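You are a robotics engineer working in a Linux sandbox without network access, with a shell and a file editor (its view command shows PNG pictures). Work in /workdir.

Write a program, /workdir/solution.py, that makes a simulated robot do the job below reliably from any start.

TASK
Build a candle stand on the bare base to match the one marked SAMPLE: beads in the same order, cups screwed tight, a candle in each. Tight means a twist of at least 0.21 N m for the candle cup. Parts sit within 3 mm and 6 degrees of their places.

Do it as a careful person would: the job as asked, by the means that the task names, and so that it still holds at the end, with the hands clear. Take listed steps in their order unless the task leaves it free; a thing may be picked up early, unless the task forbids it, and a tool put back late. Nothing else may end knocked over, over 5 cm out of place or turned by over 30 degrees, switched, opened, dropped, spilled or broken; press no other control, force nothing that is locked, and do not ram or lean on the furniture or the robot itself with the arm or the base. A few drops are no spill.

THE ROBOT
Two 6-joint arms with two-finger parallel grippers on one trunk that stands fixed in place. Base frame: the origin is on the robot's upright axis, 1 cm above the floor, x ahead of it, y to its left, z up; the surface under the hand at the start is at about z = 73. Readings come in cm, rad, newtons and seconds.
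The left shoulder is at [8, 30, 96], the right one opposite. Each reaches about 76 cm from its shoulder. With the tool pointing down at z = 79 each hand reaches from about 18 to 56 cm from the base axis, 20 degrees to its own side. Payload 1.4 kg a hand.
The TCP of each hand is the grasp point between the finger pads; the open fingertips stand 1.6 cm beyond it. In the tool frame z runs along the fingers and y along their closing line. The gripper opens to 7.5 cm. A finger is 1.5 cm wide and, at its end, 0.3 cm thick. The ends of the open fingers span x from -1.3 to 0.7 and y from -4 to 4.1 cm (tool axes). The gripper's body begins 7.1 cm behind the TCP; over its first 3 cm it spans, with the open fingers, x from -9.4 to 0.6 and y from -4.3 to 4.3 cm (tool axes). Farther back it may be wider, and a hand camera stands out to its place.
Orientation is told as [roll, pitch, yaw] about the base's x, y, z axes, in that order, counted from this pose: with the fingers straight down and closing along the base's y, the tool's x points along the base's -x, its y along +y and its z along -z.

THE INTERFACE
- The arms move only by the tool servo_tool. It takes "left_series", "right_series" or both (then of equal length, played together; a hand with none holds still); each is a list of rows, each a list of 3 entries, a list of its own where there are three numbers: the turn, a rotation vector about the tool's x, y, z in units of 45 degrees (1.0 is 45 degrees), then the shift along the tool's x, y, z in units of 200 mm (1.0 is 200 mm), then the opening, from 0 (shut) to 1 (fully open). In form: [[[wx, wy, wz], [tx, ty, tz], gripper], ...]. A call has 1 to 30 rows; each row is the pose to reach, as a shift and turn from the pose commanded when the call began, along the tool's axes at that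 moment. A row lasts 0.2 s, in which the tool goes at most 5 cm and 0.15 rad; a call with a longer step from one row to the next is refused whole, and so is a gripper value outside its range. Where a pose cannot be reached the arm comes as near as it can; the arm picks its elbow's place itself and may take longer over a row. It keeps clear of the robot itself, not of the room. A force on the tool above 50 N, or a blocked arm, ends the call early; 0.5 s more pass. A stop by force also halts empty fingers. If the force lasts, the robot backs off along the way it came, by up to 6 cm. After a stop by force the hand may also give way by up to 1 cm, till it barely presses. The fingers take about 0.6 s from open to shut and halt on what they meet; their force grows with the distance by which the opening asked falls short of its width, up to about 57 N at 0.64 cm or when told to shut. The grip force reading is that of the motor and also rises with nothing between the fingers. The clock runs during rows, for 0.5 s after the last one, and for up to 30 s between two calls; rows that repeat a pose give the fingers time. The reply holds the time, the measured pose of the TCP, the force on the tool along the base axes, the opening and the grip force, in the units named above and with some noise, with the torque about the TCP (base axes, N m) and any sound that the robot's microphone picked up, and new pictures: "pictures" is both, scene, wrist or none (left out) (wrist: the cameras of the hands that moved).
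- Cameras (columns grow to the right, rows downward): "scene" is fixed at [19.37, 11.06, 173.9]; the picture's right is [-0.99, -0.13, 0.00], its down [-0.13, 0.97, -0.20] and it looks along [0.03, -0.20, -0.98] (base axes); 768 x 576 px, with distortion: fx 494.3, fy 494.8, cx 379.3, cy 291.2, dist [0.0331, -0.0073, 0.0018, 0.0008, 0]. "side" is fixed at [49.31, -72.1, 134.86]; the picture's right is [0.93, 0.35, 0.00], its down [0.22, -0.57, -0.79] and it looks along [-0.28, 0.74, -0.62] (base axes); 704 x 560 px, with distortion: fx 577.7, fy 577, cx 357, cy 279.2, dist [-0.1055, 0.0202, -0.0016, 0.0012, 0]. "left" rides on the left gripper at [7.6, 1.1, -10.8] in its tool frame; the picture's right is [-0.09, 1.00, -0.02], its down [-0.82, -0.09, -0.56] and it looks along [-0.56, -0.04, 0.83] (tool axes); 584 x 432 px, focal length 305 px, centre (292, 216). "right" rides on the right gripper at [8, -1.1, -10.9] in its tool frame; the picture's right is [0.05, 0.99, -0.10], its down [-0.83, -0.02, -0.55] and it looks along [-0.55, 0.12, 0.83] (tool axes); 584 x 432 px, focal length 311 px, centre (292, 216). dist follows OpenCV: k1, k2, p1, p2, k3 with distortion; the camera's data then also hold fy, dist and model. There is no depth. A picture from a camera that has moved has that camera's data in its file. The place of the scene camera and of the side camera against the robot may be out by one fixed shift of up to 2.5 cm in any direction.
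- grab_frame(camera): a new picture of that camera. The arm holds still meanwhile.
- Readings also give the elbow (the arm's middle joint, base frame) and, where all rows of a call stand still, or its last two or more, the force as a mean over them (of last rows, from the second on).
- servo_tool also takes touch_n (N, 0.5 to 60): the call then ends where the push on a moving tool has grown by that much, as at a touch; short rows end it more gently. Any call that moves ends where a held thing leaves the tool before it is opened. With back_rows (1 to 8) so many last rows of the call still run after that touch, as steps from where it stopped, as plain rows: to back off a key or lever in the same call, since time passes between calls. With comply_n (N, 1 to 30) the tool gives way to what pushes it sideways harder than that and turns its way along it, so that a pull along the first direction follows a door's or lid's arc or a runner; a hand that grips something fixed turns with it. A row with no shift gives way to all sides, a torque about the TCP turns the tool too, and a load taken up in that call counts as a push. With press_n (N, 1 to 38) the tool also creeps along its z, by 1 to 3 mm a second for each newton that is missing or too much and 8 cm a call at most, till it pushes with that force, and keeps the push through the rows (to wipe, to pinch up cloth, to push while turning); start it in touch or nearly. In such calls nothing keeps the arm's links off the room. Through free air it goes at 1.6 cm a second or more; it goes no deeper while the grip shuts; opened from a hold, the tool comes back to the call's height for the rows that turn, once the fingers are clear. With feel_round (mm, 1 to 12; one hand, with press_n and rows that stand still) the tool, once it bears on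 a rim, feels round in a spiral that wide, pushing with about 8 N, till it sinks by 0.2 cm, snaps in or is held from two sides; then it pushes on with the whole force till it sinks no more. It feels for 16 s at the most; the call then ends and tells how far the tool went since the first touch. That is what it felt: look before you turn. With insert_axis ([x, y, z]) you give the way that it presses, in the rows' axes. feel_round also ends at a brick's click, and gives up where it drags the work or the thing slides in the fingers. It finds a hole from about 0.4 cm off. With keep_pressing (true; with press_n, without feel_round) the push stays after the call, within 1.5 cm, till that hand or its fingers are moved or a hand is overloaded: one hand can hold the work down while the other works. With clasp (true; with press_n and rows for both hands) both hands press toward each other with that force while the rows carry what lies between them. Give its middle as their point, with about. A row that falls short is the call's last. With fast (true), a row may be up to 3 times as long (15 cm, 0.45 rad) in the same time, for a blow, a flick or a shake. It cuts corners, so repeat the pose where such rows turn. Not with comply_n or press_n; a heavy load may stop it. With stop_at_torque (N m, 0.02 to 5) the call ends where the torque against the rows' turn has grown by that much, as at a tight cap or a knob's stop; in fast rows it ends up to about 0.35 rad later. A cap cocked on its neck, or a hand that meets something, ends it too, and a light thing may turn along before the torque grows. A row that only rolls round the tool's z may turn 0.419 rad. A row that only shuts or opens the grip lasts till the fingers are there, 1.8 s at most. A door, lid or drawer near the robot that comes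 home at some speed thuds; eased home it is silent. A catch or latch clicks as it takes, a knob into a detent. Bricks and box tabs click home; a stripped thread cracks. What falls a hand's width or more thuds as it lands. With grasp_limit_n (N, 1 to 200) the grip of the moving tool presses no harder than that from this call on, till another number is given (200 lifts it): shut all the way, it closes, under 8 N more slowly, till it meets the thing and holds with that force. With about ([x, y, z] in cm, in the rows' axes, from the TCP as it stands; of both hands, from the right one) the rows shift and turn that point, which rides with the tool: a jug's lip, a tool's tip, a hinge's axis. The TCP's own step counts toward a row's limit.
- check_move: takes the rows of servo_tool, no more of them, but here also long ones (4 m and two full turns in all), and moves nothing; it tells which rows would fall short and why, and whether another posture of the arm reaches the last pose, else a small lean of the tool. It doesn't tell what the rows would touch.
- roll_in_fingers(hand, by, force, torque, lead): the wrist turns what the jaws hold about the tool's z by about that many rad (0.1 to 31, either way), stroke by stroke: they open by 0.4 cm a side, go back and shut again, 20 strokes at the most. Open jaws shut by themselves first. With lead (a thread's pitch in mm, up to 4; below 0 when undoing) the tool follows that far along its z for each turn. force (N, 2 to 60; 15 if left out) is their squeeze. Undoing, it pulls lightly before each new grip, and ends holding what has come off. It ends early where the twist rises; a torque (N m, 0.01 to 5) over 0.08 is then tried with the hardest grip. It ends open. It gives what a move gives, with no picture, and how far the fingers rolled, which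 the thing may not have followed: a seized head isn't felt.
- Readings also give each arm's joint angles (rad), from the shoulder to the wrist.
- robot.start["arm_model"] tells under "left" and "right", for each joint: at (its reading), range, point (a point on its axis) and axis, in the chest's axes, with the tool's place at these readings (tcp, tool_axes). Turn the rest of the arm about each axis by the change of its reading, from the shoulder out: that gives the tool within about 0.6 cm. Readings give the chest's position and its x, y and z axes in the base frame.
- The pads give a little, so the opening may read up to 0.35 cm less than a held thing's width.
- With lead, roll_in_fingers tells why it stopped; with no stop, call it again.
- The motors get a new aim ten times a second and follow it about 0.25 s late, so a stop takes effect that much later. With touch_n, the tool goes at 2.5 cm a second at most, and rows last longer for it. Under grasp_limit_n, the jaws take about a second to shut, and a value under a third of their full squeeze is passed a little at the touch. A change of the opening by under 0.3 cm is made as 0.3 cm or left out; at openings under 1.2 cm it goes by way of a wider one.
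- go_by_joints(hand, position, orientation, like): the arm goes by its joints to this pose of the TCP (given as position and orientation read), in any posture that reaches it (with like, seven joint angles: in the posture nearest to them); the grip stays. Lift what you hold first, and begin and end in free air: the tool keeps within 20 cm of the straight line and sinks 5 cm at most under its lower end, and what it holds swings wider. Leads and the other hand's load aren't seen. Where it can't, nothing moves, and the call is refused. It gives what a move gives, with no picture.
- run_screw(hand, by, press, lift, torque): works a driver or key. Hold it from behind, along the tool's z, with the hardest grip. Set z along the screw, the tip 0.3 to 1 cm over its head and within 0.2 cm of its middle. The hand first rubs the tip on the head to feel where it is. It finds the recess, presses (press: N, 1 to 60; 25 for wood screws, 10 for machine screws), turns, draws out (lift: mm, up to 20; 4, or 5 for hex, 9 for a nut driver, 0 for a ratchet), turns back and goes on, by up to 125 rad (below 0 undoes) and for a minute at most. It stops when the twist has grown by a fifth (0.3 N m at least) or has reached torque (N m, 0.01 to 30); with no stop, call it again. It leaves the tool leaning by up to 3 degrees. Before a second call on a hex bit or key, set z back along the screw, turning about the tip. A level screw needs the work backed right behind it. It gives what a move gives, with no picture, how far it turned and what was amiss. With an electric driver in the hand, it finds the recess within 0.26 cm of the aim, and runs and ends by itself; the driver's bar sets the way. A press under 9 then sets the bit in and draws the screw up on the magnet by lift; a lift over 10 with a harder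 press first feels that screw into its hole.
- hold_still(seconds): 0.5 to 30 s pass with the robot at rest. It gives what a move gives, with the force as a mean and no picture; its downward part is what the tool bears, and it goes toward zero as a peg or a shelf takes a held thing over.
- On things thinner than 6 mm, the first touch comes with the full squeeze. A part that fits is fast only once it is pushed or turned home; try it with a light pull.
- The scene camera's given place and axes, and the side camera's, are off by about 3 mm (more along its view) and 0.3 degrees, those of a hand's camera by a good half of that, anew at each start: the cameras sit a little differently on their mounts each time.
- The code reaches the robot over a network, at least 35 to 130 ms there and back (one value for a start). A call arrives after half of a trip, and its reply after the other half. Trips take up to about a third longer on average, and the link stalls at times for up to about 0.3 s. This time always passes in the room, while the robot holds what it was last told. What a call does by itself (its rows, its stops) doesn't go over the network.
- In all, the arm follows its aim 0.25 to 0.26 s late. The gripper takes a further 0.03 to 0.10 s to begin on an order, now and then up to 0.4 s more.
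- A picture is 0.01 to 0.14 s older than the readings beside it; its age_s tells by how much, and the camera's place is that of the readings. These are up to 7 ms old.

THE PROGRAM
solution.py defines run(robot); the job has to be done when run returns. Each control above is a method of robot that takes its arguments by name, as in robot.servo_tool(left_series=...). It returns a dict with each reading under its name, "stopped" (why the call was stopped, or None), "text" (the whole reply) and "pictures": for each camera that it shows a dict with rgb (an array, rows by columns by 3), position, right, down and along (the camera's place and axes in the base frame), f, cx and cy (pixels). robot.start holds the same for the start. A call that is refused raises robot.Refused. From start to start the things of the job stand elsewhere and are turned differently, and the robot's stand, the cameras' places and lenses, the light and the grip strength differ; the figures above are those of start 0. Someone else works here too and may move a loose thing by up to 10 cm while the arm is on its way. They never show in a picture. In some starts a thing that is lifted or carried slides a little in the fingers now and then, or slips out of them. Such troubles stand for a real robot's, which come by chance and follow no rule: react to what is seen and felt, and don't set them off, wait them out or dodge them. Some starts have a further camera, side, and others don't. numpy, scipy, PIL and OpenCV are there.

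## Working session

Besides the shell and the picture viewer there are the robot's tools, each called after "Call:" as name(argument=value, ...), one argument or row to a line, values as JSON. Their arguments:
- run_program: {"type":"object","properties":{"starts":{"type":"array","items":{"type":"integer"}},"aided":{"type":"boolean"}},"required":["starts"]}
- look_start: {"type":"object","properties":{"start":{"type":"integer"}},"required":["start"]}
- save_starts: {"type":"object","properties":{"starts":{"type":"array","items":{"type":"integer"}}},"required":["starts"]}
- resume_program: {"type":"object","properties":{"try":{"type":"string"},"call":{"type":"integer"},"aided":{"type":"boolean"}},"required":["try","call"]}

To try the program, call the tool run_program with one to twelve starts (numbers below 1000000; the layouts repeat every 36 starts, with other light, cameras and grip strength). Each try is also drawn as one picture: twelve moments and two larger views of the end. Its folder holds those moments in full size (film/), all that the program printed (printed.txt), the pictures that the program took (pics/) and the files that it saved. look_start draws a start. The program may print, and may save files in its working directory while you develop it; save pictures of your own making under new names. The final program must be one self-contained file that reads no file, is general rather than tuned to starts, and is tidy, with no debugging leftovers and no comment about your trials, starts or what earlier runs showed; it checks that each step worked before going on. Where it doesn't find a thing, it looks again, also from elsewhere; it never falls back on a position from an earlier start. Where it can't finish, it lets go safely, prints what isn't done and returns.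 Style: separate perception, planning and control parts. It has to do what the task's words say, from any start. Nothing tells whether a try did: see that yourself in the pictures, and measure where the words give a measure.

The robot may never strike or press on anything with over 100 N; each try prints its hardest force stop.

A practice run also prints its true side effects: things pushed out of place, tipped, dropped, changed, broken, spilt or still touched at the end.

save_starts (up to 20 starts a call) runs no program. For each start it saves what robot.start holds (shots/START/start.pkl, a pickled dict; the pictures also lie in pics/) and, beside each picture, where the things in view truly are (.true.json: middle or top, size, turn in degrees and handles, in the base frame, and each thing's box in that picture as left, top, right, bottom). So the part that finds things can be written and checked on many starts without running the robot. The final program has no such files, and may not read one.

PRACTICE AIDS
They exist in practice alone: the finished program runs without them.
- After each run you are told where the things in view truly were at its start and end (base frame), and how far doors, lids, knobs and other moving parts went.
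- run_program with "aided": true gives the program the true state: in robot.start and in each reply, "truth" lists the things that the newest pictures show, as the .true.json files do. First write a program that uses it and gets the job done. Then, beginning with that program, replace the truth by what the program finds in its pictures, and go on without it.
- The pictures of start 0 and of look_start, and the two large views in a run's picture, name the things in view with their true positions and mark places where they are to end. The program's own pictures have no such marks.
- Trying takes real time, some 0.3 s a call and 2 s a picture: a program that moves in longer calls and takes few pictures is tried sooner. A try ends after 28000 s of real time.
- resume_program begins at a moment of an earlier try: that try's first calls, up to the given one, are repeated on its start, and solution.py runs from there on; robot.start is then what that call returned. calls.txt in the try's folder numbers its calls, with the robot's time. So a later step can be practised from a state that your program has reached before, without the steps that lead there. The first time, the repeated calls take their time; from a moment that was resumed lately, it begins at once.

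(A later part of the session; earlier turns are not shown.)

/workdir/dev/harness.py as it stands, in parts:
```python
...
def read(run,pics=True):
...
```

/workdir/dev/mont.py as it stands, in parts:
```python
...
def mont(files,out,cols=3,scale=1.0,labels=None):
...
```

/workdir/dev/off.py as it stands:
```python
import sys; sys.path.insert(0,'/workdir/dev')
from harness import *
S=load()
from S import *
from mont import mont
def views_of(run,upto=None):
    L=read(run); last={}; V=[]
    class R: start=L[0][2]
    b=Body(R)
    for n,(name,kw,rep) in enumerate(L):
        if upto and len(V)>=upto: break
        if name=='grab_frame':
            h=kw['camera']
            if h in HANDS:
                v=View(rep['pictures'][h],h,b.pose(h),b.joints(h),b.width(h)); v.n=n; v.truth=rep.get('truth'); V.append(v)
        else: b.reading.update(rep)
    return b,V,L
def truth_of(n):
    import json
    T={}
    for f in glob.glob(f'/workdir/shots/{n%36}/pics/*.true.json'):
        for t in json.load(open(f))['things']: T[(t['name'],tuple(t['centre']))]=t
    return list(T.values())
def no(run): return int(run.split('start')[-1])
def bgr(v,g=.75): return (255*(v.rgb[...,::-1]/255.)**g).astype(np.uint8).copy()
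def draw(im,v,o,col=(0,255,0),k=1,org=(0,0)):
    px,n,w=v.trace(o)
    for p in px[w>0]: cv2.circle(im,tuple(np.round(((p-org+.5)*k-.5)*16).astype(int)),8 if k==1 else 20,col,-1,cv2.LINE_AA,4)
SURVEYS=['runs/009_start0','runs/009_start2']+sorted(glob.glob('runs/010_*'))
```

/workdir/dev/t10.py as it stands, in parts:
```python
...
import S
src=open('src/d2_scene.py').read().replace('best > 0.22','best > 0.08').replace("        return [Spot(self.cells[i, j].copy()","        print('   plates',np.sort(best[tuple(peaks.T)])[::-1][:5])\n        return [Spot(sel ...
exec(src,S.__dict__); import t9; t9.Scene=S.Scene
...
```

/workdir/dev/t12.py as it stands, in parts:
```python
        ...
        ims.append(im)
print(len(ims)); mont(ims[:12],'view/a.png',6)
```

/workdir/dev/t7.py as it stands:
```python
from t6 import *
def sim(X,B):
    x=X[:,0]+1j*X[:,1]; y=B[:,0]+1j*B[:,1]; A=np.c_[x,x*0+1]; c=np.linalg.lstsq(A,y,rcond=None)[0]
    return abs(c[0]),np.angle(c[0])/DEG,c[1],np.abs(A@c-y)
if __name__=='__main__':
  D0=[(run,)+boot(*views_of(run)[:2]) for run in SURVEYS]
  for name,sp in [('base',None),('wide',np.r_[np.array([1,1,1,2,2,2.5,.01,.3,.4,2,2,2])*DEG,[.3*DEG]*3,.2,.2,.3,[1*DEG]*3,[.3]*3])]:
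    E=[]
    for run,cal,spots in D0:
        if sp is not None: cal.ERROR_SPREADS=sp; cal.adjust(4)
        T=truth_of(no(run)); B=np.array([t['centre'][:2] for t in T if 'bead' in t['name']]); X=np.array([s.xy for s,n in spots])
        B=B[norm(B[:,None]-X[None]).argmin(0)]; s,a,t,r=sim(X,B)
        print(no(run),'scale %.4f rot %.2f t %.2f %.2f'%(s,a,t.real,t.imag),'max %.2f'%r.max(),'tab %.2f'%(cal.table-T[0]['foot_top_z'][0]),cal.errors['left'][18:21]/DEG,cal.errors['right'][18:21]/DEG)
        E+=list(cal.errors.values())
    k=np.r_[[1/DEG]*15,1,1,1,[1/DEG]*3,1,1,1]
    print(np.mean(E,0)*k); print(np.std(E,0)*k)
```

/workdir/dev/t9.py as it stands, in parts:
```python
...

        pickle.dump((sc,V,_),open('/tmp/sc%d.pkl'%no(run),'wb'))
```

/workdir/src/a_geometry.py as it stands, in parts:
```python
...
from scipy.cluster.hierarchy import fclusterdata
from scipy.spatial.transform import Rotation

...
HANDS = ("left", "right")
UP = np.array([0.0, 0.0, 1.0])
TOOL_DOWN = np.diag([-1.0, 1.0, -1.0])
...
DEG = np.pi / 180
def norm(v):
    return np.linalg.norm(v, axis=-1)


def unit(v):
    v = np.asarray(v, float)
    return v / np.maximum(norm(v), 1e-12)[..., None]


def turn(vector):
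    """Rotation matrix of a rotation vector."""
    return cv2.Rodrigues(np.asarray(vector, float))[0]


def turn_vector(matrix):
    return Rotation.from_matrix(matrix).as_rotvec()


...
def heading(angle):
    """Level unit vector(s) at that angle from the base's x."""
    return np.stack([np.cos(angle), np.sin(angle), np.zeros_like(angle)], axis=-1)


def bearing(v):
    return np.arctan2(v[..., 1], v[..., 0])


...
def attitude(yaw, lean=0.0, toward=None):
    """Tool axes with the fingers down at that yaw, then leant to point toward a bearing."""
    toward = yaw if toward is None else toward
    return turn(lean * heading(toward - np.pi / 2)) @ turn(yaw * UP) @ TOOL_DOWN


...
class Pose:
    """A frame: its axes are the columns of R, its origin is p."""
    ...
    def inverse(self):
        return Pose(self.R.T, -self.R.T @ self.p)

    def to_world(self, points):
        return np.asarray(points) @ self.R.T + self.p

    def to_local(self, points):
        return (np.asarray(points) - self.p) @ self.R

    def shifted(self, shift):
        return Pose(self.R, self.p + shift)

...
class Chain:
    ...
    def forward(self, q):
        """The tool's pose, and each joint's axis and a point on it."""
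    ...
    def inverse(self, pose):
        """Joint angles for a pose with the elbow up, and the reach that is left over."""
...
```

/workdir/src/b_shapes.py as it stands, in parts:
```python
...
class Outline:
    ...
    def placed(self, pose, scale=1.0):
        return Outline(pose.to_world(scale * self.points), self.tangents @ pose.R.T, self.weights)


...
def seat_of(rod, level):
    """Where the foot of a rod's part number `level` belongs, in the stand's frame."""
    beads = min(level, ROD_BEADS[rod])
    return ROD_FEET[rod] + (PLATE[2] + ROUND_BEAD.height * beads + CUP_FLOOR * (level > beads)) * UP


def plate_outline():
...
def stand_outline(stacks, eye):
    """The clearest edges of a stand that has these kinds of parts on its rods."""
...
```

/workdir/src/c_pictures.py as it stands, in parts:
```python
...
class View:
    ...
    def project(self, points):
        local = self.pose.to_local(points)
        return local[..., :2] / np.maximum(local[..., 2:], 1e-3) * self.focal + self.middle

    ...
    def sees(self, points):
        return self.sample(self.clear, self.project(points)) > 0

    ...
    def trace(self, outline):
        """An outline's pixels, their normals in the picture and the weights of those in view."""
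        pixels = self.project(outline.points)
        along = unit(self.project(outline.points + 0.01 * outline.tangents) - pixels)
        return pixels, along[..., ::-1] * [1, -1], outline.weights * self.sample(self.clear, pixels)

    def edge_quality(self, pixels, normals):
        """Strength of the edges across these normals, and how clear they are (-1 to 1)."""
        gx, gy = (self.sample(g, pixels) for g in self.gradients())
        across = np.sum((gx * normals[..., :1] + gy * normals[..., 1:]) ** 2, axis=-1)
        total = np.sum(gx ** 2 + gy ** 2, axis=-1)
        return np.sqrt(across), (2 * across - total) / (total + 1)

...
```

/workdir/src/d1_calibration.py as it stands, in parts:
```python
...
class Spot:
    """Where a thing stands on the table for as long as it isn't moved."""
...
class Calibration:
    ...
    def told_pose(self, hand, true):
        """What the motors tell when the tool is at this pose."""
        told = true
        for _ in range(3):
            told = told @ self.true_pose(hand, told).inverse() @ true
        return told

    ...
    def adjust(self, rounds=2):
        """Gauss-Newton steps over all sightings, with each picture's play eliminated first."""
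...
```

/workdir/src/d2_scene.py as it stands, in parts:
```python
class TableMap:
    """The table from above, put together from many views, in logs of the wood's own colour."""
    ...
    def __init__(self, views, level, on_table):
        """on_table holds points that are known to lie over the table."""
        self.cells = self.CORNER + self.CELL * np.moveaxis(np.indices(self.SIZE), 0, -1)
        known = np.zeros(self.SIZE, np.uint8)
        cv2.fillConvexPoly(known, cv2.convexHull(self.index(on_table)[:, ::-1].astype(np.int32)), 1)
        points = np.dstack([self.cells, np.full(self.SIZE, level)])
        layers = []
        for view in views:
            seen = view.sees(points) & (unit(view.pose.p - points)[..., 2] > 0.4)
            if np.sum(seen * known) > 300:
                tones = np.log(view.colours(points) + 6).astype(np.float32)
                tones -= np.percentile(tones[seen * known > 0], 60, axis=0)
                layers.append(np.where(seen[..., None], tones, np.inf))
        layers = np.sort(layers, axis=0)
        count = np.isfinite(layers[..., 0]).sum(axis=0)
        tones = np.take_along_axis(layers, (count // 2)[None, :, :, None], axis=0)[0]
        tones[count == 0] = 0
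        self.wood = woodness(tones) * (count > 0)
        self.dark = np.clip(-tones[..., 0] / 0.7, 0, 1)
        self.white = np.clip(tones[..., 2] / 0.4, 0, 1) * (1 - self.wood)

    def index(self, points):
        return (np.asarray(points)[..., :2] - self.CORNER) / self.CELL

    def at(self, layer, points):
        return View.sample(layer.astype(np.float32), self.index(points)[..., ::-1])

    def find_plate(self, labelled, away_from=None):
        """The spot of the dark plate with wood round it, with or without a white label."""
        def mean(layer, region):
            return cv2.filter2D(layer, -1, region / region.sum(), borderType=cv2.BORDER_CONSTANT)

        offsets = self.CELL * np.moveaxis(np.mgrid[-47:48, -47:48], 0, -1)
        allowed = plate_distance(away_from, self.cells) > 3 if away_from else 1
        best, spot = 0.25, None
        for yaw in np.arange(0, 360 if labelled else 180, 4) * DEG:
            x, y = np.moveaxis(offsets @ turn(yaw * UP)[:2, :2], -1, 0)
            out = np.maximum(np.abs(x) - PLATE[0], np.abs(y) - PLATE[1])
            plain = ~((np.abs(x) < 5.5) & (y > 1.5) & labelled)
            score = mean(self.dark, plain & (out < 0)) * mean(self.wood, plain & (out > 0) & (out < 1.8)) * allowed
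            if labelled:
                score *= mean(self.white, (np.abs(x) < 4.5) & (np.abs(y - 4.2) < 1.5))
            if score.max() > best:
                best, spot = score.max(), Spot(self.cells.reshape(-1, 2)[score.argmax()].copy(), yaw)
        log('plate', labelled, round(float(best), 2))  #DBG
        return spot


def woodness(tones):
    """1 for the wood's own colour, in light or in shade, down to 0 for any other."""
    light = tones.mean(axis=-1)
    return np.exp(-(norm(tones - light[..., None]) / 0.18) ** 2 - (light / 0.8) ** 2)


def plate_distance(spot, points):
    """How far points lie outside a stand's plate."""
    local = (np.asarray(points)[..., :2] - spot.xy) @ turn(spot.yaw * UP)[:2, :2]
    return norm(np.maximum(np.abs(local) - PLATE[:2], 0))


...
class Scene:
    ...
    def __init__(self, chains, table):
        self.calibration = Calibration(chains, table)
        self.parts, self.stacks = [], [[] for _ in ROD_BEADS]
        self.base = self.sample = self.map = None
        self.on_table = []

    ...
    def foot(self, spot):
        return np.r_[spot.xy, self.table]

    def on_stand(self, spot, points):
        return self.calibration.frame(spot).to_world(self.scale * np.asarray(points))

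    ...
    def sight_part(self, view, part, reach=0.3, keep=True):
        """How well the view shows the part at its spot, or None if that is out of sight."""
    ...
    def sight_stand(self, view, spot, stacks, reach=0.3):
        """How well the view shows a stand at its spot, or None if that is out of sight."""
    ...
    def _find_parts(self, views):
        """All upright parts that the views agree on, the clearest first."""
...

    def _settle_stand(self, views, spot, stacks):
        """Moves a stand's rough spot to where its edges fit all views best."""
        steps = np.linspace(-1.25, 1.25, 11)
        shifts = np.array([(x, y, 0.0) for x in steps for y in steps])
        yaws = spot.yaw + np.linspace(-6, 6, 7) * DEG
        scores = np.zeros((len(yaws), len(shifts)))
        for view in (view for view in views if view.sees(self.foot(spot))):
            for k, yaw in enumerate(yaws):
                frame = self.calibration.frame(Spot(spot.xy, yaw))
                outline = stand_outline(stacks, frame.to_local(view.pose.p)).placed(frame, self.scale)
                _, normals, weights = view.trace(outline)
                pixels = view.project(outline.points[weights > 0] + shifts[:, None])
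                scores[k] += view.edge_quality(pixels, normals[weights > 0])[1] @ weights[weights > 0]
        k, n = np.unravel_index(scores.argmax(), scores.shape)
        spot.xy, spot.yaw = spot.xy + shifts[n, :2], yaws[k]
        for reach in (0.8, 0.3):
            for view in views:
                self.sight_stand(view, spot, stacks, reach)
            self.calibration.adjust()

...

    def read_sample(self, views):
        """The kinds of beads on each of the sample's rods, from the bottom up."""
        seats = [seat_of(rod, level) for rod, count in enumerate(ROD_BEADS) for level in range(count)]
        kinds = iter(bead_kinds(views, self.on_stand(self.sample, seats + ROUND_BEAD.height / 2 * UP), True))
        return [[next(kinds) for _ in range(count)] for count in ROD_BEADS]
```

```bash
cd /workdir; python3 - <<'E'
s=open('src/d2_scene.py').read()
s=s.replace("self.dark = np.clip(-tones[..., 0] / 0.7, 0, 1)","self.dark = np.clip(-tones[..., 0] / 0.5, 0, 1) * (1 - self.wood)")
s=s.replace('''    def find_plate(self, labelled, away_from=None):
        """The spot of the dark plate with wood round it, with or without a white label."""''','''    def find_plates(self, labelled, away_from=None):
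        """The likeliest spots of a dark plate with wood round it, with or without a white label."""''')
s=s.replace("        best, spot = 0.25, None\n","        best, yaws = np.zeros(self.SIZE), np.zeros(self.SIZE)\n")
i=s.index("            if score.max() > best:");j=s.index("def woodness")
s=s[:i]+'''            yaws[score > best] = yaw
            best = np.maximum(best, score)
        peaks = (best > max(0.2, 0.65 * best.max())) & (best == ndimage.maximum_filter(best, 31))
        log('plate', labelled, best[peaks])  #DBG
        return [Spot(xy, yaw) for xy, yaw in zip(self.cells[peaks], yaws[peaks])]

    def clutter(self, explained):
        """Posts (x, y, radius, height) for pale things that aren't explained; wide ones count as tall."""
        mask = ndimage.binary_opening((self.white > 0.5) & ~explained, iterations=2)
        mask = ndimage.binary_fill_holes(ndimage.binary_closing(mask, iterations=5))
        depth = self.CELL * ndimage.distance_transform_edt(mask)
        deepest = ndimage.maximum_filter(depth, 5)[::5, ::5]
        used = (depth[::5, ::5] > 0) & (deepest < 7)
        return np.c_[self.cells[::5, ::5][used], np.full(used.sum(), 1.1), 4 + 4 * deepest[used]]


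'''+s[j:]
i=s.index("    def _settle_stand");j=s.index("    def read_sample")
s=s[:i]+'''    def _rate_stand(self, views, spot, stacks):
        """The spot near a rough one at which a stand's edges fit all views best, after its score."""
        steps = np.linspace(-1.25, 1.25, 11)
        shifts = np.array([(x, y, 0.0) for x in steps for y in steps])
        yaws = spot.yaw + np.linspace(-6, 6, 7) * DEG
        scores, total = np.zeros((len(yaws), len(shifts))), 2.0
        for view in (view for view in views if view.sees(self.foot(spot))):
            for k, yaw in enumerate(yaws):
                frame = self.calibration.frame(Spot(spot.xy, yaw))
                outline = stand_outline(stacks, frame.to_local(view.pose.p)).placed(frame, self.scale)
                _, normals, weights = view.trace(outline)
                pixels = view.project(outline.points[weights > 0] + shifts[:, None])
                scores[k] += view.edge_quality(pixels, normals[weights > 0])[1] @ weights[weights > 0]
                total += weights.sum() / len(yaws)
        k, n = np.unravel_index(scores.argmax(), scores.shape)
        log('stand %.2f' % (scores.max() / total))  #DBG
        return scores.max() / total, Spot(spot.xy + shifts[n, :2], yaws[k])

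    def _find_stand(self, views, stacks, labelled, away_from=None):
        rated = [self._rate_stand(views, spot, stacks) for spot in self.map.find_plates(labelled, away_from)]
        score, spot = max(rated, key=lambda pair: pair[0], default=(0, None))
        if score < 0.25:
            return None
        for reach in (0.8, 0.3):
            for view in views:
                self.sight_stand(view, spot, stacks, reach)
            self.calibration.adjust()
        return spot

    def survey(self, views):
        """Finds the parts, the base, the sample and the clutter anew."""
        self.parts = self._find_parts(views)
        for view, part in itertools.product(views, self.parts):
            self.sight_part(view, part)
        self.on_table += [part.spot.xy for part in self.parts if part.score > 0.42]
        self.map = TableMap(views, self.table + PLATE[2], np.array(self.on_table))
        full = [["pearl"] * count + ["cup", "candle"] for count in ROD_BEADS]
        self.sample = self._find_stand(views, full, labelled=True)
        self.base = self._find_stand(views, self.stacks, labelled=False, away_from=self.sample)
        if not (self.sample and self.base):
            return
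        self.parts = [part for part in self.parts if plate_distance(self.sample, part.spot.xy) > 1]
        movable = plate_distance(self.base, self.map.cells) < 2
        for part in self.parts:
            movable |= norm(self.map.cells - part.spot.xy) < (4.5 if part.kind == "candle" else 3.2)
        self.clutter = self.map.clutter(movable | (plate_distance(self.sample, self.map.cells) < 4))
        bare = (cv2.GaussianBlur(self.map.wood, (0, 0), 1.5) > 0.4) | movable
        self.room = self.map.CELL * ndimage.distance_transform_edt(bare & self.map.inside)

'''+s[j:]
s=s.replace("        self.wood = woodness","        self.inside = ndimage.binary_dilation(known, iterations=7)\n        self.wood = woodness")
s=s.replace("self.base = self.sample = self.map = None","self.base = self.sample = self.map = self.clutter = self.room = None")
s+='''
    def update(self, view, held=None):
        """Takes in a new view of the things that are known. Returns how well each one showed."""
        self.calibration.aim(view)
        scores = {part: self.sight_part(view, part, 0.6) for part in self.parts}
        if self.base:
            scores[self.base] = self.sight_stand(view, self.base, self.stacks, 0.6)
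        self.calibration.adjust(1)
        return scores

    def posts(self, leave_out=()):
        """Everything that stands on the table, as upright posts (x, y, radius, top)."""
        posts = [np.r_[part.spot.xy, self.scale * part.shape.radius, self.scale * part.shape.height]
                 for part in self.parts if part not in leave_out]
        plate = [(x, y, 1.5, PLATE[2]) for x in np.linspace(-10.4, 10.4, 10) for y in (-2.6, 0, 2.6)]
        stands = {self.sample: plate + [(x, 4.6, 2.2, 3.5) for x in (-3.5, 0, 3.5)]
                  + [(x, 0, 2.2, tip + 7.5) for x, tip in zip(ROD_FEET[:, 0], ROD_TIPS)]}
        if self.base and self.base not in leave_out:
            stands[self.base] = list(plate)
            for rod in set(range(len(ROD_BEADS))) - set(leave_out):
                stands[self.base].append((ROD_FEET[rod, 0], 0, 0.7, ROD_TIPS[rod]))
                stands[self.base] += [(ROD_FEET[rod, 0], 0, SHAPES[kind].radius, seat_of(rod, level)[2] + SHAPES[kind].height)
                                      for level, kind in enumerate(self.stacks[rod])]
        for spot, local in stands.items():
            posts += [np.r_[self.on_stand(spot, (x, y, 0))[:2], self.scale * radius, self.scale * top]
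                      for x, y, radius, top in local]
        return np.vstack([posts, self.clutter]) + [0, 0, 0, self.table]
'''
open('src/d2_scene.py','w').write(s)
E
cat > src/e_planning.py <<'E'
# ======================================================================================
# Planning
# ======================================================================================

BUILD_REACH = 47.0  # how far from its shoulder a hand takes a part with the fingers straight down
ROD_REACH = (46.0, 43.0, 46.0)  # the same for the work on each rod
NEAREST = 17.0

# height of the grip on the part, and how far beyond the TCP that point lies between the pads
GRIP_POINTS = {"crystal": (1.06, 0.9), "pearl": (1.06, 0.9), "metal": (1.06, 0.9),
               "cup": (1.8, 0.6), "candle": (4.5, 0.4), "base": (ROD_TIPS[1] - 2.2, 0.4)}


def finger_balls(opening):
    """Points (x, y, z, radius 0) on the fingers, in the tool frame."""
    profile = ((1.6, -0.6), (0.6, -1.2), (-0.4, -2.0), (-1.5, -3.0), (-2.6, -4.0), (-4.3, -6.5), (-5.4, -10.0))
    return np.array([(x, side * (opening / 2 + y), z, 0.0) for z, back in profile
                     for x in np.linspace(back, 0.55, int(2.6 - 0.7 * back))
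                     for y in (0.0, 0.3 + 0.38 * (1.6 - z)) for side in (-1, 1)])


def body_balls(mount):
    """Balls (x, y, z, radius) round the gripper's body, its camera and the wrist, in the tool frame."""
    balls = [(x, y, -7.6, 2.0) for x in (-0.8, -3.2, -5.6, -8.0) for y in (-3.4, 0.0, 3.4)]
    balls += [(-4.4, 0.0, z, 3.6) for z in (-11.0, -14.0, -17.0)] + [(x, 0.0, -12.4, 1.0) for x in (1.0, 3.0, 5.0)]
    return np.array(balls + [np.r_[mount.to_world([x, 0.0, -1.2]), 1.55] for x in (-0.9, 0.9)])


def load_balls(kind, scale):
    """Balls round a carried thing, in its own frame."""
    if kind == "base":
        return scale * np.array([(x, y, 0.8, 0.8) for x in np.linspace(-11, 11, 12) for y in np.linspace(-3.3, 3.3, 4)])
    shape = SHAPES[kind]
    rim = shape.radius * heading(np.arange(8) * np.pi / 4)
    return scale * np.array([(x, y, z, 0.0) for x, y, _ in rim for z in (0.0, shape.height / 2)])


def gap_to_posts(balls, posts):
    """The least distance between any ball and any post."""
    near = np.all((posts[:, :2] > balls[:, :2].min(0) - 9) & (posts[:, :2] < balls[:, :2].max(0) + 9), axis=1)
    if not near.any():
        return 9.0
    beside = cdist(balls[:, :2], posts[near, :2]) - posts[near, 2]
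    above = balls[:, 2:3] - posts[near, 3]
    gaps = np.hypot(np.maximum(beside, 0), np.maximum(above, 0)) + np.minimum(np.maximum(beside, above), 0)
    return np.min(gaps - balls[:, 3:])


@dataclass
class Load:
    """What a hand holds, and its pose in the tool frame."""
    kind: str
    pose: Pose


class ArmPlanner:
    """Chooses poses and routes for one arm. Poses are true ones unless they are called told."""

    def __init__(self, hand, scene, mount):
        self.hand, self.scene = hand, scene
        self.chain = scene.calibration.chains[hand]
        self.body = body_balls(mount)
        self.outward = 1 if hand == "left" else -1

    def told(self, pose):
        return self.scene.calibration.told_pose(self.hand, pose)

    def distance(self, points):
        return norm(np.asarray(points)[..., :2] - self.chain.shoulder[:2])

    def azimuth(self, point):
        return bearing(np.asarray(point)[:2] - self.chain.shoulder[:2])

    def polar(self, azimuth, distance, height, lean=0, yaw=0):
        """A pose told from the shoulder; its angles are degrees away from the other arm."""
        azimuth, yaw = self.outward * DEG * np.array([azimuth, azimuth + yaw])
        place = self.chain.shoulder * [1, 1, 0] + distance * heading(azimuth) + height * UP
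        return Pose(attitude(yaw, lean * DEG, azimuth), place)

    def reaches(self, pose, rise=0.0):
        """Whether the arm gets to the pose, and to that much above it."""
        if self.chain.inverse(pose)[1] < -2.5:
            return False
        told = self.told(pose)
        return self.chain.reaches(told, 0.25) and self.chain.reaches(told.shifted(rise * UP), 0.2)

    def drawn_in(self, told):
        """The told pose, brought toward the shoulder as far as the arm needs."""
        inward = -heading(self.azimuth(told.p))
        for pull in np.arange(0, 15, 0.25):
            if self.chain.reaches(told.shifted(pull * inward), 0.1, 0.01):
                return told.shifted(pull * inward)
        return told

    def swing(self, start, goal, step=3.5):
        """Poses, a row apart, along an arc about the shoulder."""
        axis = self.chain.shoulder * [1, 1, 0]
        ends = []
        for pose in (start, goal):
            back = turn(-self.azimuth(pose.p) * UP)
            ends.append(np.r_[self.azimuth(pose.p), turn_vector(back @ pose.R @ TOOL_DOWN), back @ (pose.p - axis)])
        change = ends[1] - ends[0]
        length = np.hypot(change[0] * max(ends[0][4], ends[1][4]), norm(change[4:]))
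        count = int(max(length / step, (abs(change[0]) + norm(change[1:4])) / 0.125)) + 1
        return [Pose(turn(v[0] * UP), axis) @ Pose(turn(v[1:4]) @ TOOL_DOWN, v[4:])
                for v in np.linspace(*ends, count + 1)[1:]]

    def clearance(self, poses, opening, posts, load=None):
        """The least room that the arm and its load have at these poses."""
        on_tool = [self.body, finger_balls(opening)]
        if load:
            balls = load_balls(load.kind, self.scene.scale)
            on_tool.append(np.c_[load.pose.to_world(balls[:, :3]), balls[:, 3]])
        on_tool, least = np.vstack(on_tool), 9.0
        for pose in poses:
            joints = self.chain.forward(self.chain.inverse(pose)[0])[2]
            links = np.vstack([np.linspace(joints[2], joints[3], 7), joints[4]])
            balls = np.vstack([np.c_[pose.to_world(on_tool[:, :3]), on_tool[:, 3]], np.c_[links, np.full(8, 4.0)]])
            over_table = np.min((balls[:, 2] - balls[:, 3])[:len(self.body)]) - self.scene.table
            least = min(least, gap_to_posts(balls, posts), over_table + 0.4)
        return least

    def route(self, start, goal, opening, load=None):
        """The two ends of the lowest swing from over the start to over the goal that is clear."""
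        posts, rated = self.scene.posts(), []
        for height in np.arange(min(start.p[2], goal.p[2], self.scene.table + 27), self.scene.table + 28, 1.5):
            ends = [pose.shifted(max(height - pose.p[2], 0) * UP) for pose in (start, goal)]
            rated.append((self.clearance([ends[0]] + self.swing(*ends, step=2.0), opening, posts, load), ends))
            if rated[-1][0] > 1.8:
                break
        return max(rated, key=lambda pair: pair[0])[1]

    def grip_pose(self, kind, foot, yaw, lean):
        height, depth = GRIP_POINTS[kind]
        axes = attitude(yaw, lean)
        return Pose(axes, foot + self.scene.scale * height * UP - axes @ [-0.1, 0.0, depth])

    def grasps(self, kind, foot, opening, posts, leans):
        """Poses from which an upright thing can be taken, the best first."""
        rated = []
        for lean in leans:
            for yaw in np.arange(-105, 106, 15) if lean < 15 else np.arange(-50, 51, 10):
                pose = self.grip_pose(kind, foot, self.azimuth(foot) + yaw * DEG, lean * DEG)
                if self.reaches(pose, rise=2.0):
                    room = self.clearance([pose, pose.shifted(2.5 * UP)], opening, posts)
                    if room > 0.25:
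                        rated.append((lean / 10 + abs(yaw) / 100 - 3 * min(room, 1.2), room, pose))
            if any(room > 0.9 for _, room, _ in rated):
                break
        return [pose for _, _, pose in sorted(rated, key=lambda entry: entry[0])]

    def placings(self, load, foot, yaws):
        """Tool poses, by the yaw from the azimuth in degrees, that stand the load upright on foot."""
        up = load.pose.R[:, 2]
        ahead = unit(np.cross([0.0, 1.0, 0.0], up))
        level = np.array([ahead, np.cross(up, ahead), up])
        axes = {yaw: turn((self.azimuth(foot) + yaw * DEG) * UP) @ level for yaw in yaws}
        return {yaw: Pose(R, foot - R @ load.pose.p) for yaw, R in axes.items()}

    def placing(self, load, foot, opening, posts, rise=2.0):
        """The best tool pose that stands the load upright on foot, or None."""
        rated = [(min(self.clearance([pose, pose.shifted(rise * UP)], opening, posts), 1.8) - abs(yaw) / 200, pose)
                 for yaw, pose in self.placings(load, foot, np.arange(-105, 106, 15)).items()
                 if self.reaches(pose, rise)]
        room, pose = max(rated, key=lambda pair: pair[0], default=(0, None))
        return pose if room > 0.1 else None


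def opening_for(kind, scale):
    """The opening at which the fingers pass round a thing."""
    return 3.0 if kind == "base" else 2 * scale * SHAPES[kind].radius + 1.9


def plan_grasp(planner, part, leans=(0,)):
    scene = planner.scene
    return next(iter(planner.grasps(part.kind, scene.foot(part.spot), opening_for(part.kind, scene.scale),
                                    scene.posts([part]), leans)), None)


def free_places(builder, helper, part):
    """Points on the bare table where the builder can take a part from above, the best first."""
    scene = builder.scene
    cells, room = scene.map.cells[::4, ::4].reshape(-1, 2), scene.room[::4, ::4].ravel()
    usable = (room > 3.0) & (builder.distance(cells) < BUILD_REACH - 1.5) & (builder.distance(cells) > NEAREST)
    cells, posts = cells[usable], scene.posts([part])
    space = np.min(cdist(cells, posts[:, :2]) - posts[:, 2] - 0.15 * (posts[:, 3] - scene.table), axis=1)
    cost = (norm(cells - part.spot.xy) + 1.5 * np.maximum(helper.distance(cells) - 50, 0)
            - 8 * np.minimum(space, 5.0) - 3 * np.minimum(room[usable], 6.0))
    order = np.argsort(cost)
    return [np.r_[xy, scene.table] for xy in cells[order][space[order] > 2.8]]


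def plan_fetch(planners, builder, part):
    """(hand, grasp, place) to bring a part where the builder can take it from above, or None."""
    scene = builder.scene
    opening, posts = opening_for(part.kind, scene.scale), scene.posts([part])
    helpers = sorted(planners.values(), key=lambda each: each.distance(part.spot.xy) - 4 * (each is builder))
    for helper, least_lean in itertools.product(helpers, (0, 20, 35)):
        grasp = plan_grasp(helper, part, [lean for lean in (0, 10, 20, 28, 35, 42, 48, 53, 57) if lean >= least_lean])
        if grasp is None:
            continue
        load = Load(part.kind, grasp.inverse() @ Pose(np.eye(3), scene.foot(part.spot)))
        within = (place for place in free_places(builder, helper, part)
                  if helper.chain.inverse(helper.placings(load, place, [0])[0])[1] > 1.0)
        for place in itertools.islice(within, 12):
            if helper.placing(load, place, opening, posts) and builder.grasps(part.kind, place, opening, posts, [0]):
                return helper.hand, grasp, place
    return None


def rods_in_reach(planner, spot, spare=0.0):
    distances = planner.distance(planner.scene.on_stand(spot, ROD_FEET))
    return np.all((distances < np.array(ROD_REACH) - spare) & (distances > NEAREST + 4 + spare))


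def base_sites(planners):
    """(builder, spot) for the places at which the base can be worked on, the best first."""
    scene = planners["left"].scene
    rim = plate_outline().points[::4, :2]
    parts = np.array([part.spot.xy for part in scene.parts]).reshape(-1, 2)
    cells, rated = scene.map.cells[::4, ::4].reshape(-1, 2), []
    for planner in planners.values():
        fetching = 1.5 * np.sum(planner.distance(parts) > BUILD_REACH)
        if rods_in_reach(planner, scene.base):
            rated.append((fetching - 100, planner, scene.base))
        for swing, xy in itertools.product(np.arange(-70, 71, 10), cells[np.abs(planner.distance(cells) - 34) < 8]):
            spot = Spot(xy, scene.base.yaw + swing * DEG)
            if not rods_in_reach(planner, spot, 1.5):
                continue
            room = scene.map.at(scene.room, xy + rim @ turn(spot.yaw * UP)[:2, :2].T).min()
            if room > 0.6:
                gaps = plate_distance(spot, parts)
                crowding = 25 * np.sum(gaps < 3.3) + 2 * np.sum(np.clip(5.5 - gaps, 0, 2.2))
                rated.append((fetching + crowding + 0.5 * norm(xy - scene.base.xy) + abs(swing) / 10
                              - 2 * min(room, 3), planner, spot))
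    return [entry[1:] for entry in sorted(rated, key=lambda entry: entry[0])]


def plan_base_move(planners, site):
    """(hand, grasp on the middle rod) from which a hand can set the base on the site, or None."""
    scene = planners["left"].scene
    start, end = scene.calibration.frame(scene.base), scene.calibration.frame(site)
    for lean, planner in itertools.product((0, 10, 20, 28, 35, 42, 48), planners.values()):
        for grasp in planner.grasps("base", start.p, opening_for("base", 1), scene.posts([1]), [lean]):
            if planner.reaches(end @ start.inverse() @ grasp, rise=4.0):
                return planner.hand, grasp
    return None
E
sed -i 's/^from scipy.spatial.transform import Rotation/from scipy.spatial.distance import cdist\nfrom scipy.spatial.transform import Rotation/' src/a_geometry.py
sed -i 's/return View.sample(layer.astype(np.float32), self.index/return View.sample(layer, self.index/; s/self.room = self.map.CELL \* ndimage.distance_transform_edt(bare & self.map.inside)/self.room = self.map.CELL * ndimage.distance_transform_edt(bare \& self.map.inside).astype(np.float32)/' src/d2_scene.py
python3 dev/t9.py | cut -c1-250
cat > dev/t13.py <<'E'
from off import *
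ims=[]
for r in SURVEYS:
    sc,V,s=pickle.load(open('/tmp/sc%d.pkl'%no(r),'rb')); t=time.time()
    pl={h:ArmPlanner(h,sc,[v for v in V if v.hand==h][0].mount) for h in HANDS}
    im=np.dstack([np.clip(sc.room*40,0,120)+sc.map.wood*60]*3).astype(np.uint8)
    ix=lambda p:tuple(np.round(sc.map.index(p))[::-1].astype(int))
    for p in sc.posts(): cv2.circle(im,ix(p),int(p[2]/.3),(0,int(min(255,40+10*(p[3]-sc.table))),255),1)
    sites=base_sites(pl); t1=time.time()-t
    for k,(bu,site) in enumerate(sites[:10]):
        mv=True if site is sc.base else plan_base_move(pl,site)
        if mv: break
    out='%d %s site#%d/%d %s blocked %d'%(no(r),bu.hand,k,len(sites),mv if mv in(True,None) else '%s lean %.0f'%(mv[0],np.arccos(-mv[1].R[2,2])/DEG),sum(plate_distance(site,p.spot.xy)<3.3 for p in sc.parts))
    sc.base=site
    cv2.polylines(im,[np.array([ix(p) for p in sc.on_stand(site,plate_outline().points)])],True,(0,255,0),1)
    for p in sorted(sc.parts,key=lambda p:(p.kind in('cup','candle'),bu.distance(p.spot.xy))):
        if not plan_grasp(bu,p):
            f=plan_fetch(pl,bu,p)
            if f is None: out+=' [FAIL %s %.1f]'%(p.kind,min(q.distance(p.spot.xy) for q in pl.values())); continue
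            out+=' %s%.0f'%(f[0][0],np.arccos(min(1,-f[1].R[2,2]))/DEG); cv2.arrowedLine(im,ix(p.spot.xy),ix(f[2]),(255,255,0),1,tipLength=.05); p.spot=Spot(f[2][:2])
        if p.kind in BEAD_TINTS: sc.parts.remove(p)
    print(out,'%.0fs %.0fs'%(t1,time.time()-t)); ims.append(im[::-1,::-1].copy())
mont(ims[:12],'view/a.png',4,1,[no(r) for r in SURVEYS])
E
rm view/a.png; python3 dev/t13.py
```

```text
plate True [0.43] | stand 0.46 | plate False [0.61] | stand 0.64 | 0 23s 14 can 0.69 cry 0.59 cup 0.49 met 0.63 pea 0.62 err 0.07 base 0.02 0.2 sc 0.998 cp/mpcm/cp []
plate True [0.54] | stand 0.46 | plate False [0.66] | stand 0.60 | 2 20s 14 can 0.68 cry 0.47 cup 0.37 met 0.55 pea 0.63 err 0.17 base 0.02 -0.3 sc 1.000 cp/mpcm/cp ['cup[84. 61.] 0.28']
plate True [0.59] | stand 0.38 | plate False [0.73] | stand 0.64 | 37 20s 13 can 0.58 cry 0.46 cup 0.36 met 0.54 pea 0.37 err 0.05 base 0.04 -0.2 sc 1.001 cp/mpcm/cp []
plate True [0.56] | stand 0.38 | plate False [0.69] | stand 0.61 | 39 20s 14 can 0.52 cry 0.52 cup 0.42 met 0.50 pea 0.53 err 0.08 base 0.07 0.4 sc 1.006 cp/mpcm/cp []
plate True [0.49] | stand 0.41 | plate False [0.36 0.4  0.38 0.37 0.56] | stand 0.17 | stand 0.17 | stand 0.14 | stand 0.07 | stand 0.63 | 41 20s 14 can 0.57 cry 0.51 cup 0.39 met 0.51 pea 0.48 err 0.10 base 0.02 0.1 sc 1.002 cp/mpcm/cp []
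plate True [0.43] | stand 0.39 | plate False [0.3  0.3  0.31 0.32 0.35 0.42 0.28] | stand 0.22 | stand 0.20 | stand 0.14 | stand 0.13 | stand 0.05 | stand 0.53 | stand -0.02 | 42 17s 14 can 0.50 cry 0.48 cup 0.43 met 0.42 pea 0.52 err 0.08 base 0.04 
plate True [0.45] | stand 0.40 | plate False [0.73] | stand 0.70 | 44 17s 14 can 0.58 cry 0.51 cup 0.32 met 0.49 pea 0.54 err 0.11 base 0.02 -0.1 sc 1.002 cp/mpcm/cp []
plate True [0.49] | stand 0.50 | plate False [0.7] | stand 0.68 | 47 20s 14 can 0.64 cry 0.54 cup 0.43 met 0.40 pea 0.58 err 0.13 base 0.04 -0.1 sc 1.000 cp/mpcm/cp []
plate True [0.47] | stand 0.51 | plate False [0.71] | stand 0.63 | 48 22s 14 can 0.74 cry 0.57 cup 0.47 met 0.55 pea 0.57 err 0.10 base 0.01 -0.3 sc 1.005 cp/mpcm/cp []
plate True [0.46] | stand 0.46 | plate False [0.61] | stand 0.65 | 50 18s 14 can 0.69 cry 0.50 cup 0.27 met 0.52 pea 0.51 err 0.16 base 0.04 -0.1 sc 1.003 cp/mpcm/cp []
plate True [0.48] | stand 0.43 | plate False [0.73] | stand 0.61 | 54 17s 13 can 0.57 cry 0.47 cup 0.41 met 0.57 pea 0.55 err 0.25 base 0.03 -0.1 sc 1.003 cp/mpcm/cp []
plate True [0.43] | stand 0.44 | plate False [0.67] | stand 0.60 | 57 21s 14 can 0.62 cry 0.48 cup 0.39 met 0.54 pea 0.58 err 0.09 base 0.06 -0.2 sc 1.002 cp/mpcm/cp []
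plate True [0.5] | stand 0.40 | plate False [0.78] | stand 0.65 | 59 18s 14 can 0.61 cry 0.55 cup 0.38 met 0.35 pea 0.48 err 0.36 base 0.01 0.2 sc 1.003 cp/mpcm/cp ['candle[84. 18.] 0.25']
plate True [0.49] | stand 0.37 | plate False [0.55] | stand 0.65 | 65 18s 14 can 0.55 cry 0.52 cup 0.45 met 0.44 pea 0.51 err 0.16 base 0.05 0.3 sc 0.998 cp/mpcm/cp []
0 right site#0/2303 True blocked 0 r20 l0 l0 l0 l20 1s 2s
2 left site#0/2139 left lean 0 blocked 0 l20 r0 r0 l35 [FAIL cup 84.5] 1s 2s
37 left site#0/199 left lean 0 blocked 1 [FAIL metal 36.6] l28 r20 r20 r35 1s 3s
39 left site#0/380 left lean 28 blocked 2 r35 r42 [FAIL cup 40.7] r35 r35 1s 4s
41 left site#0/280 left lean 42 blocked 2 l20 r0 r0 r0 [FAIL cup 40.9] [FAIL cup 42.2] r0 r42 1s 5s
42 left site#0/1132 left lean 0 blocked 1 l42 [FAIL pearl 42.3] l20 l35 l48 1s 4s
44 left site#0/1630 left lean 0 blocked 0 l28 l28 l20 r0 r28 r0 1s 2s
47 left site#0/8 right lean 20 blocked 4 [FAIL pearl 38.6] l28 r20 r20 [FAIL cup 42.1] [FAIL cup 43.2] r35 [FAIL candle 39.2] [FAIL candle 33.1] 1s 7s
48 right site#0/94 left lean 35 blocked 4 [FAIL crystal 36.2] [FAIL pearl 41.0] l0 r35 l0 l28 l0 [FAIL cup 38.9] l0 r28 1s 7s
50 left site#0/518 left lean 0 blocked 0 l28 r20 r20 l28 [FAIL cup 72.5] 1s 2s
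54 left site#0/229 left lean 0 blocked 2 [FAIL crystal 39.9] r20 [FAIL cup 38.7] l28 l35 r28 1s 5s
57 left site#0/107 right lean 35 blocked 1 [FAIL pearl 39.5] r20 l28 r20 r20 l35 r20 [FAIL candle 46.9] [FAIL candle 67.7] 1s 4s
59 left site#0/1159 left lean 20 blocked 1 r0 r35 [FAIL cup 37.8] r0 l35 r20 [FAIL candle 79.1] 1s 4s
65 left site#0/689 left lean 0 blocked 1 [FAIL pearl 37.4] r0 [FAIL crystal 70.8] r0 l35 1s 4s
```

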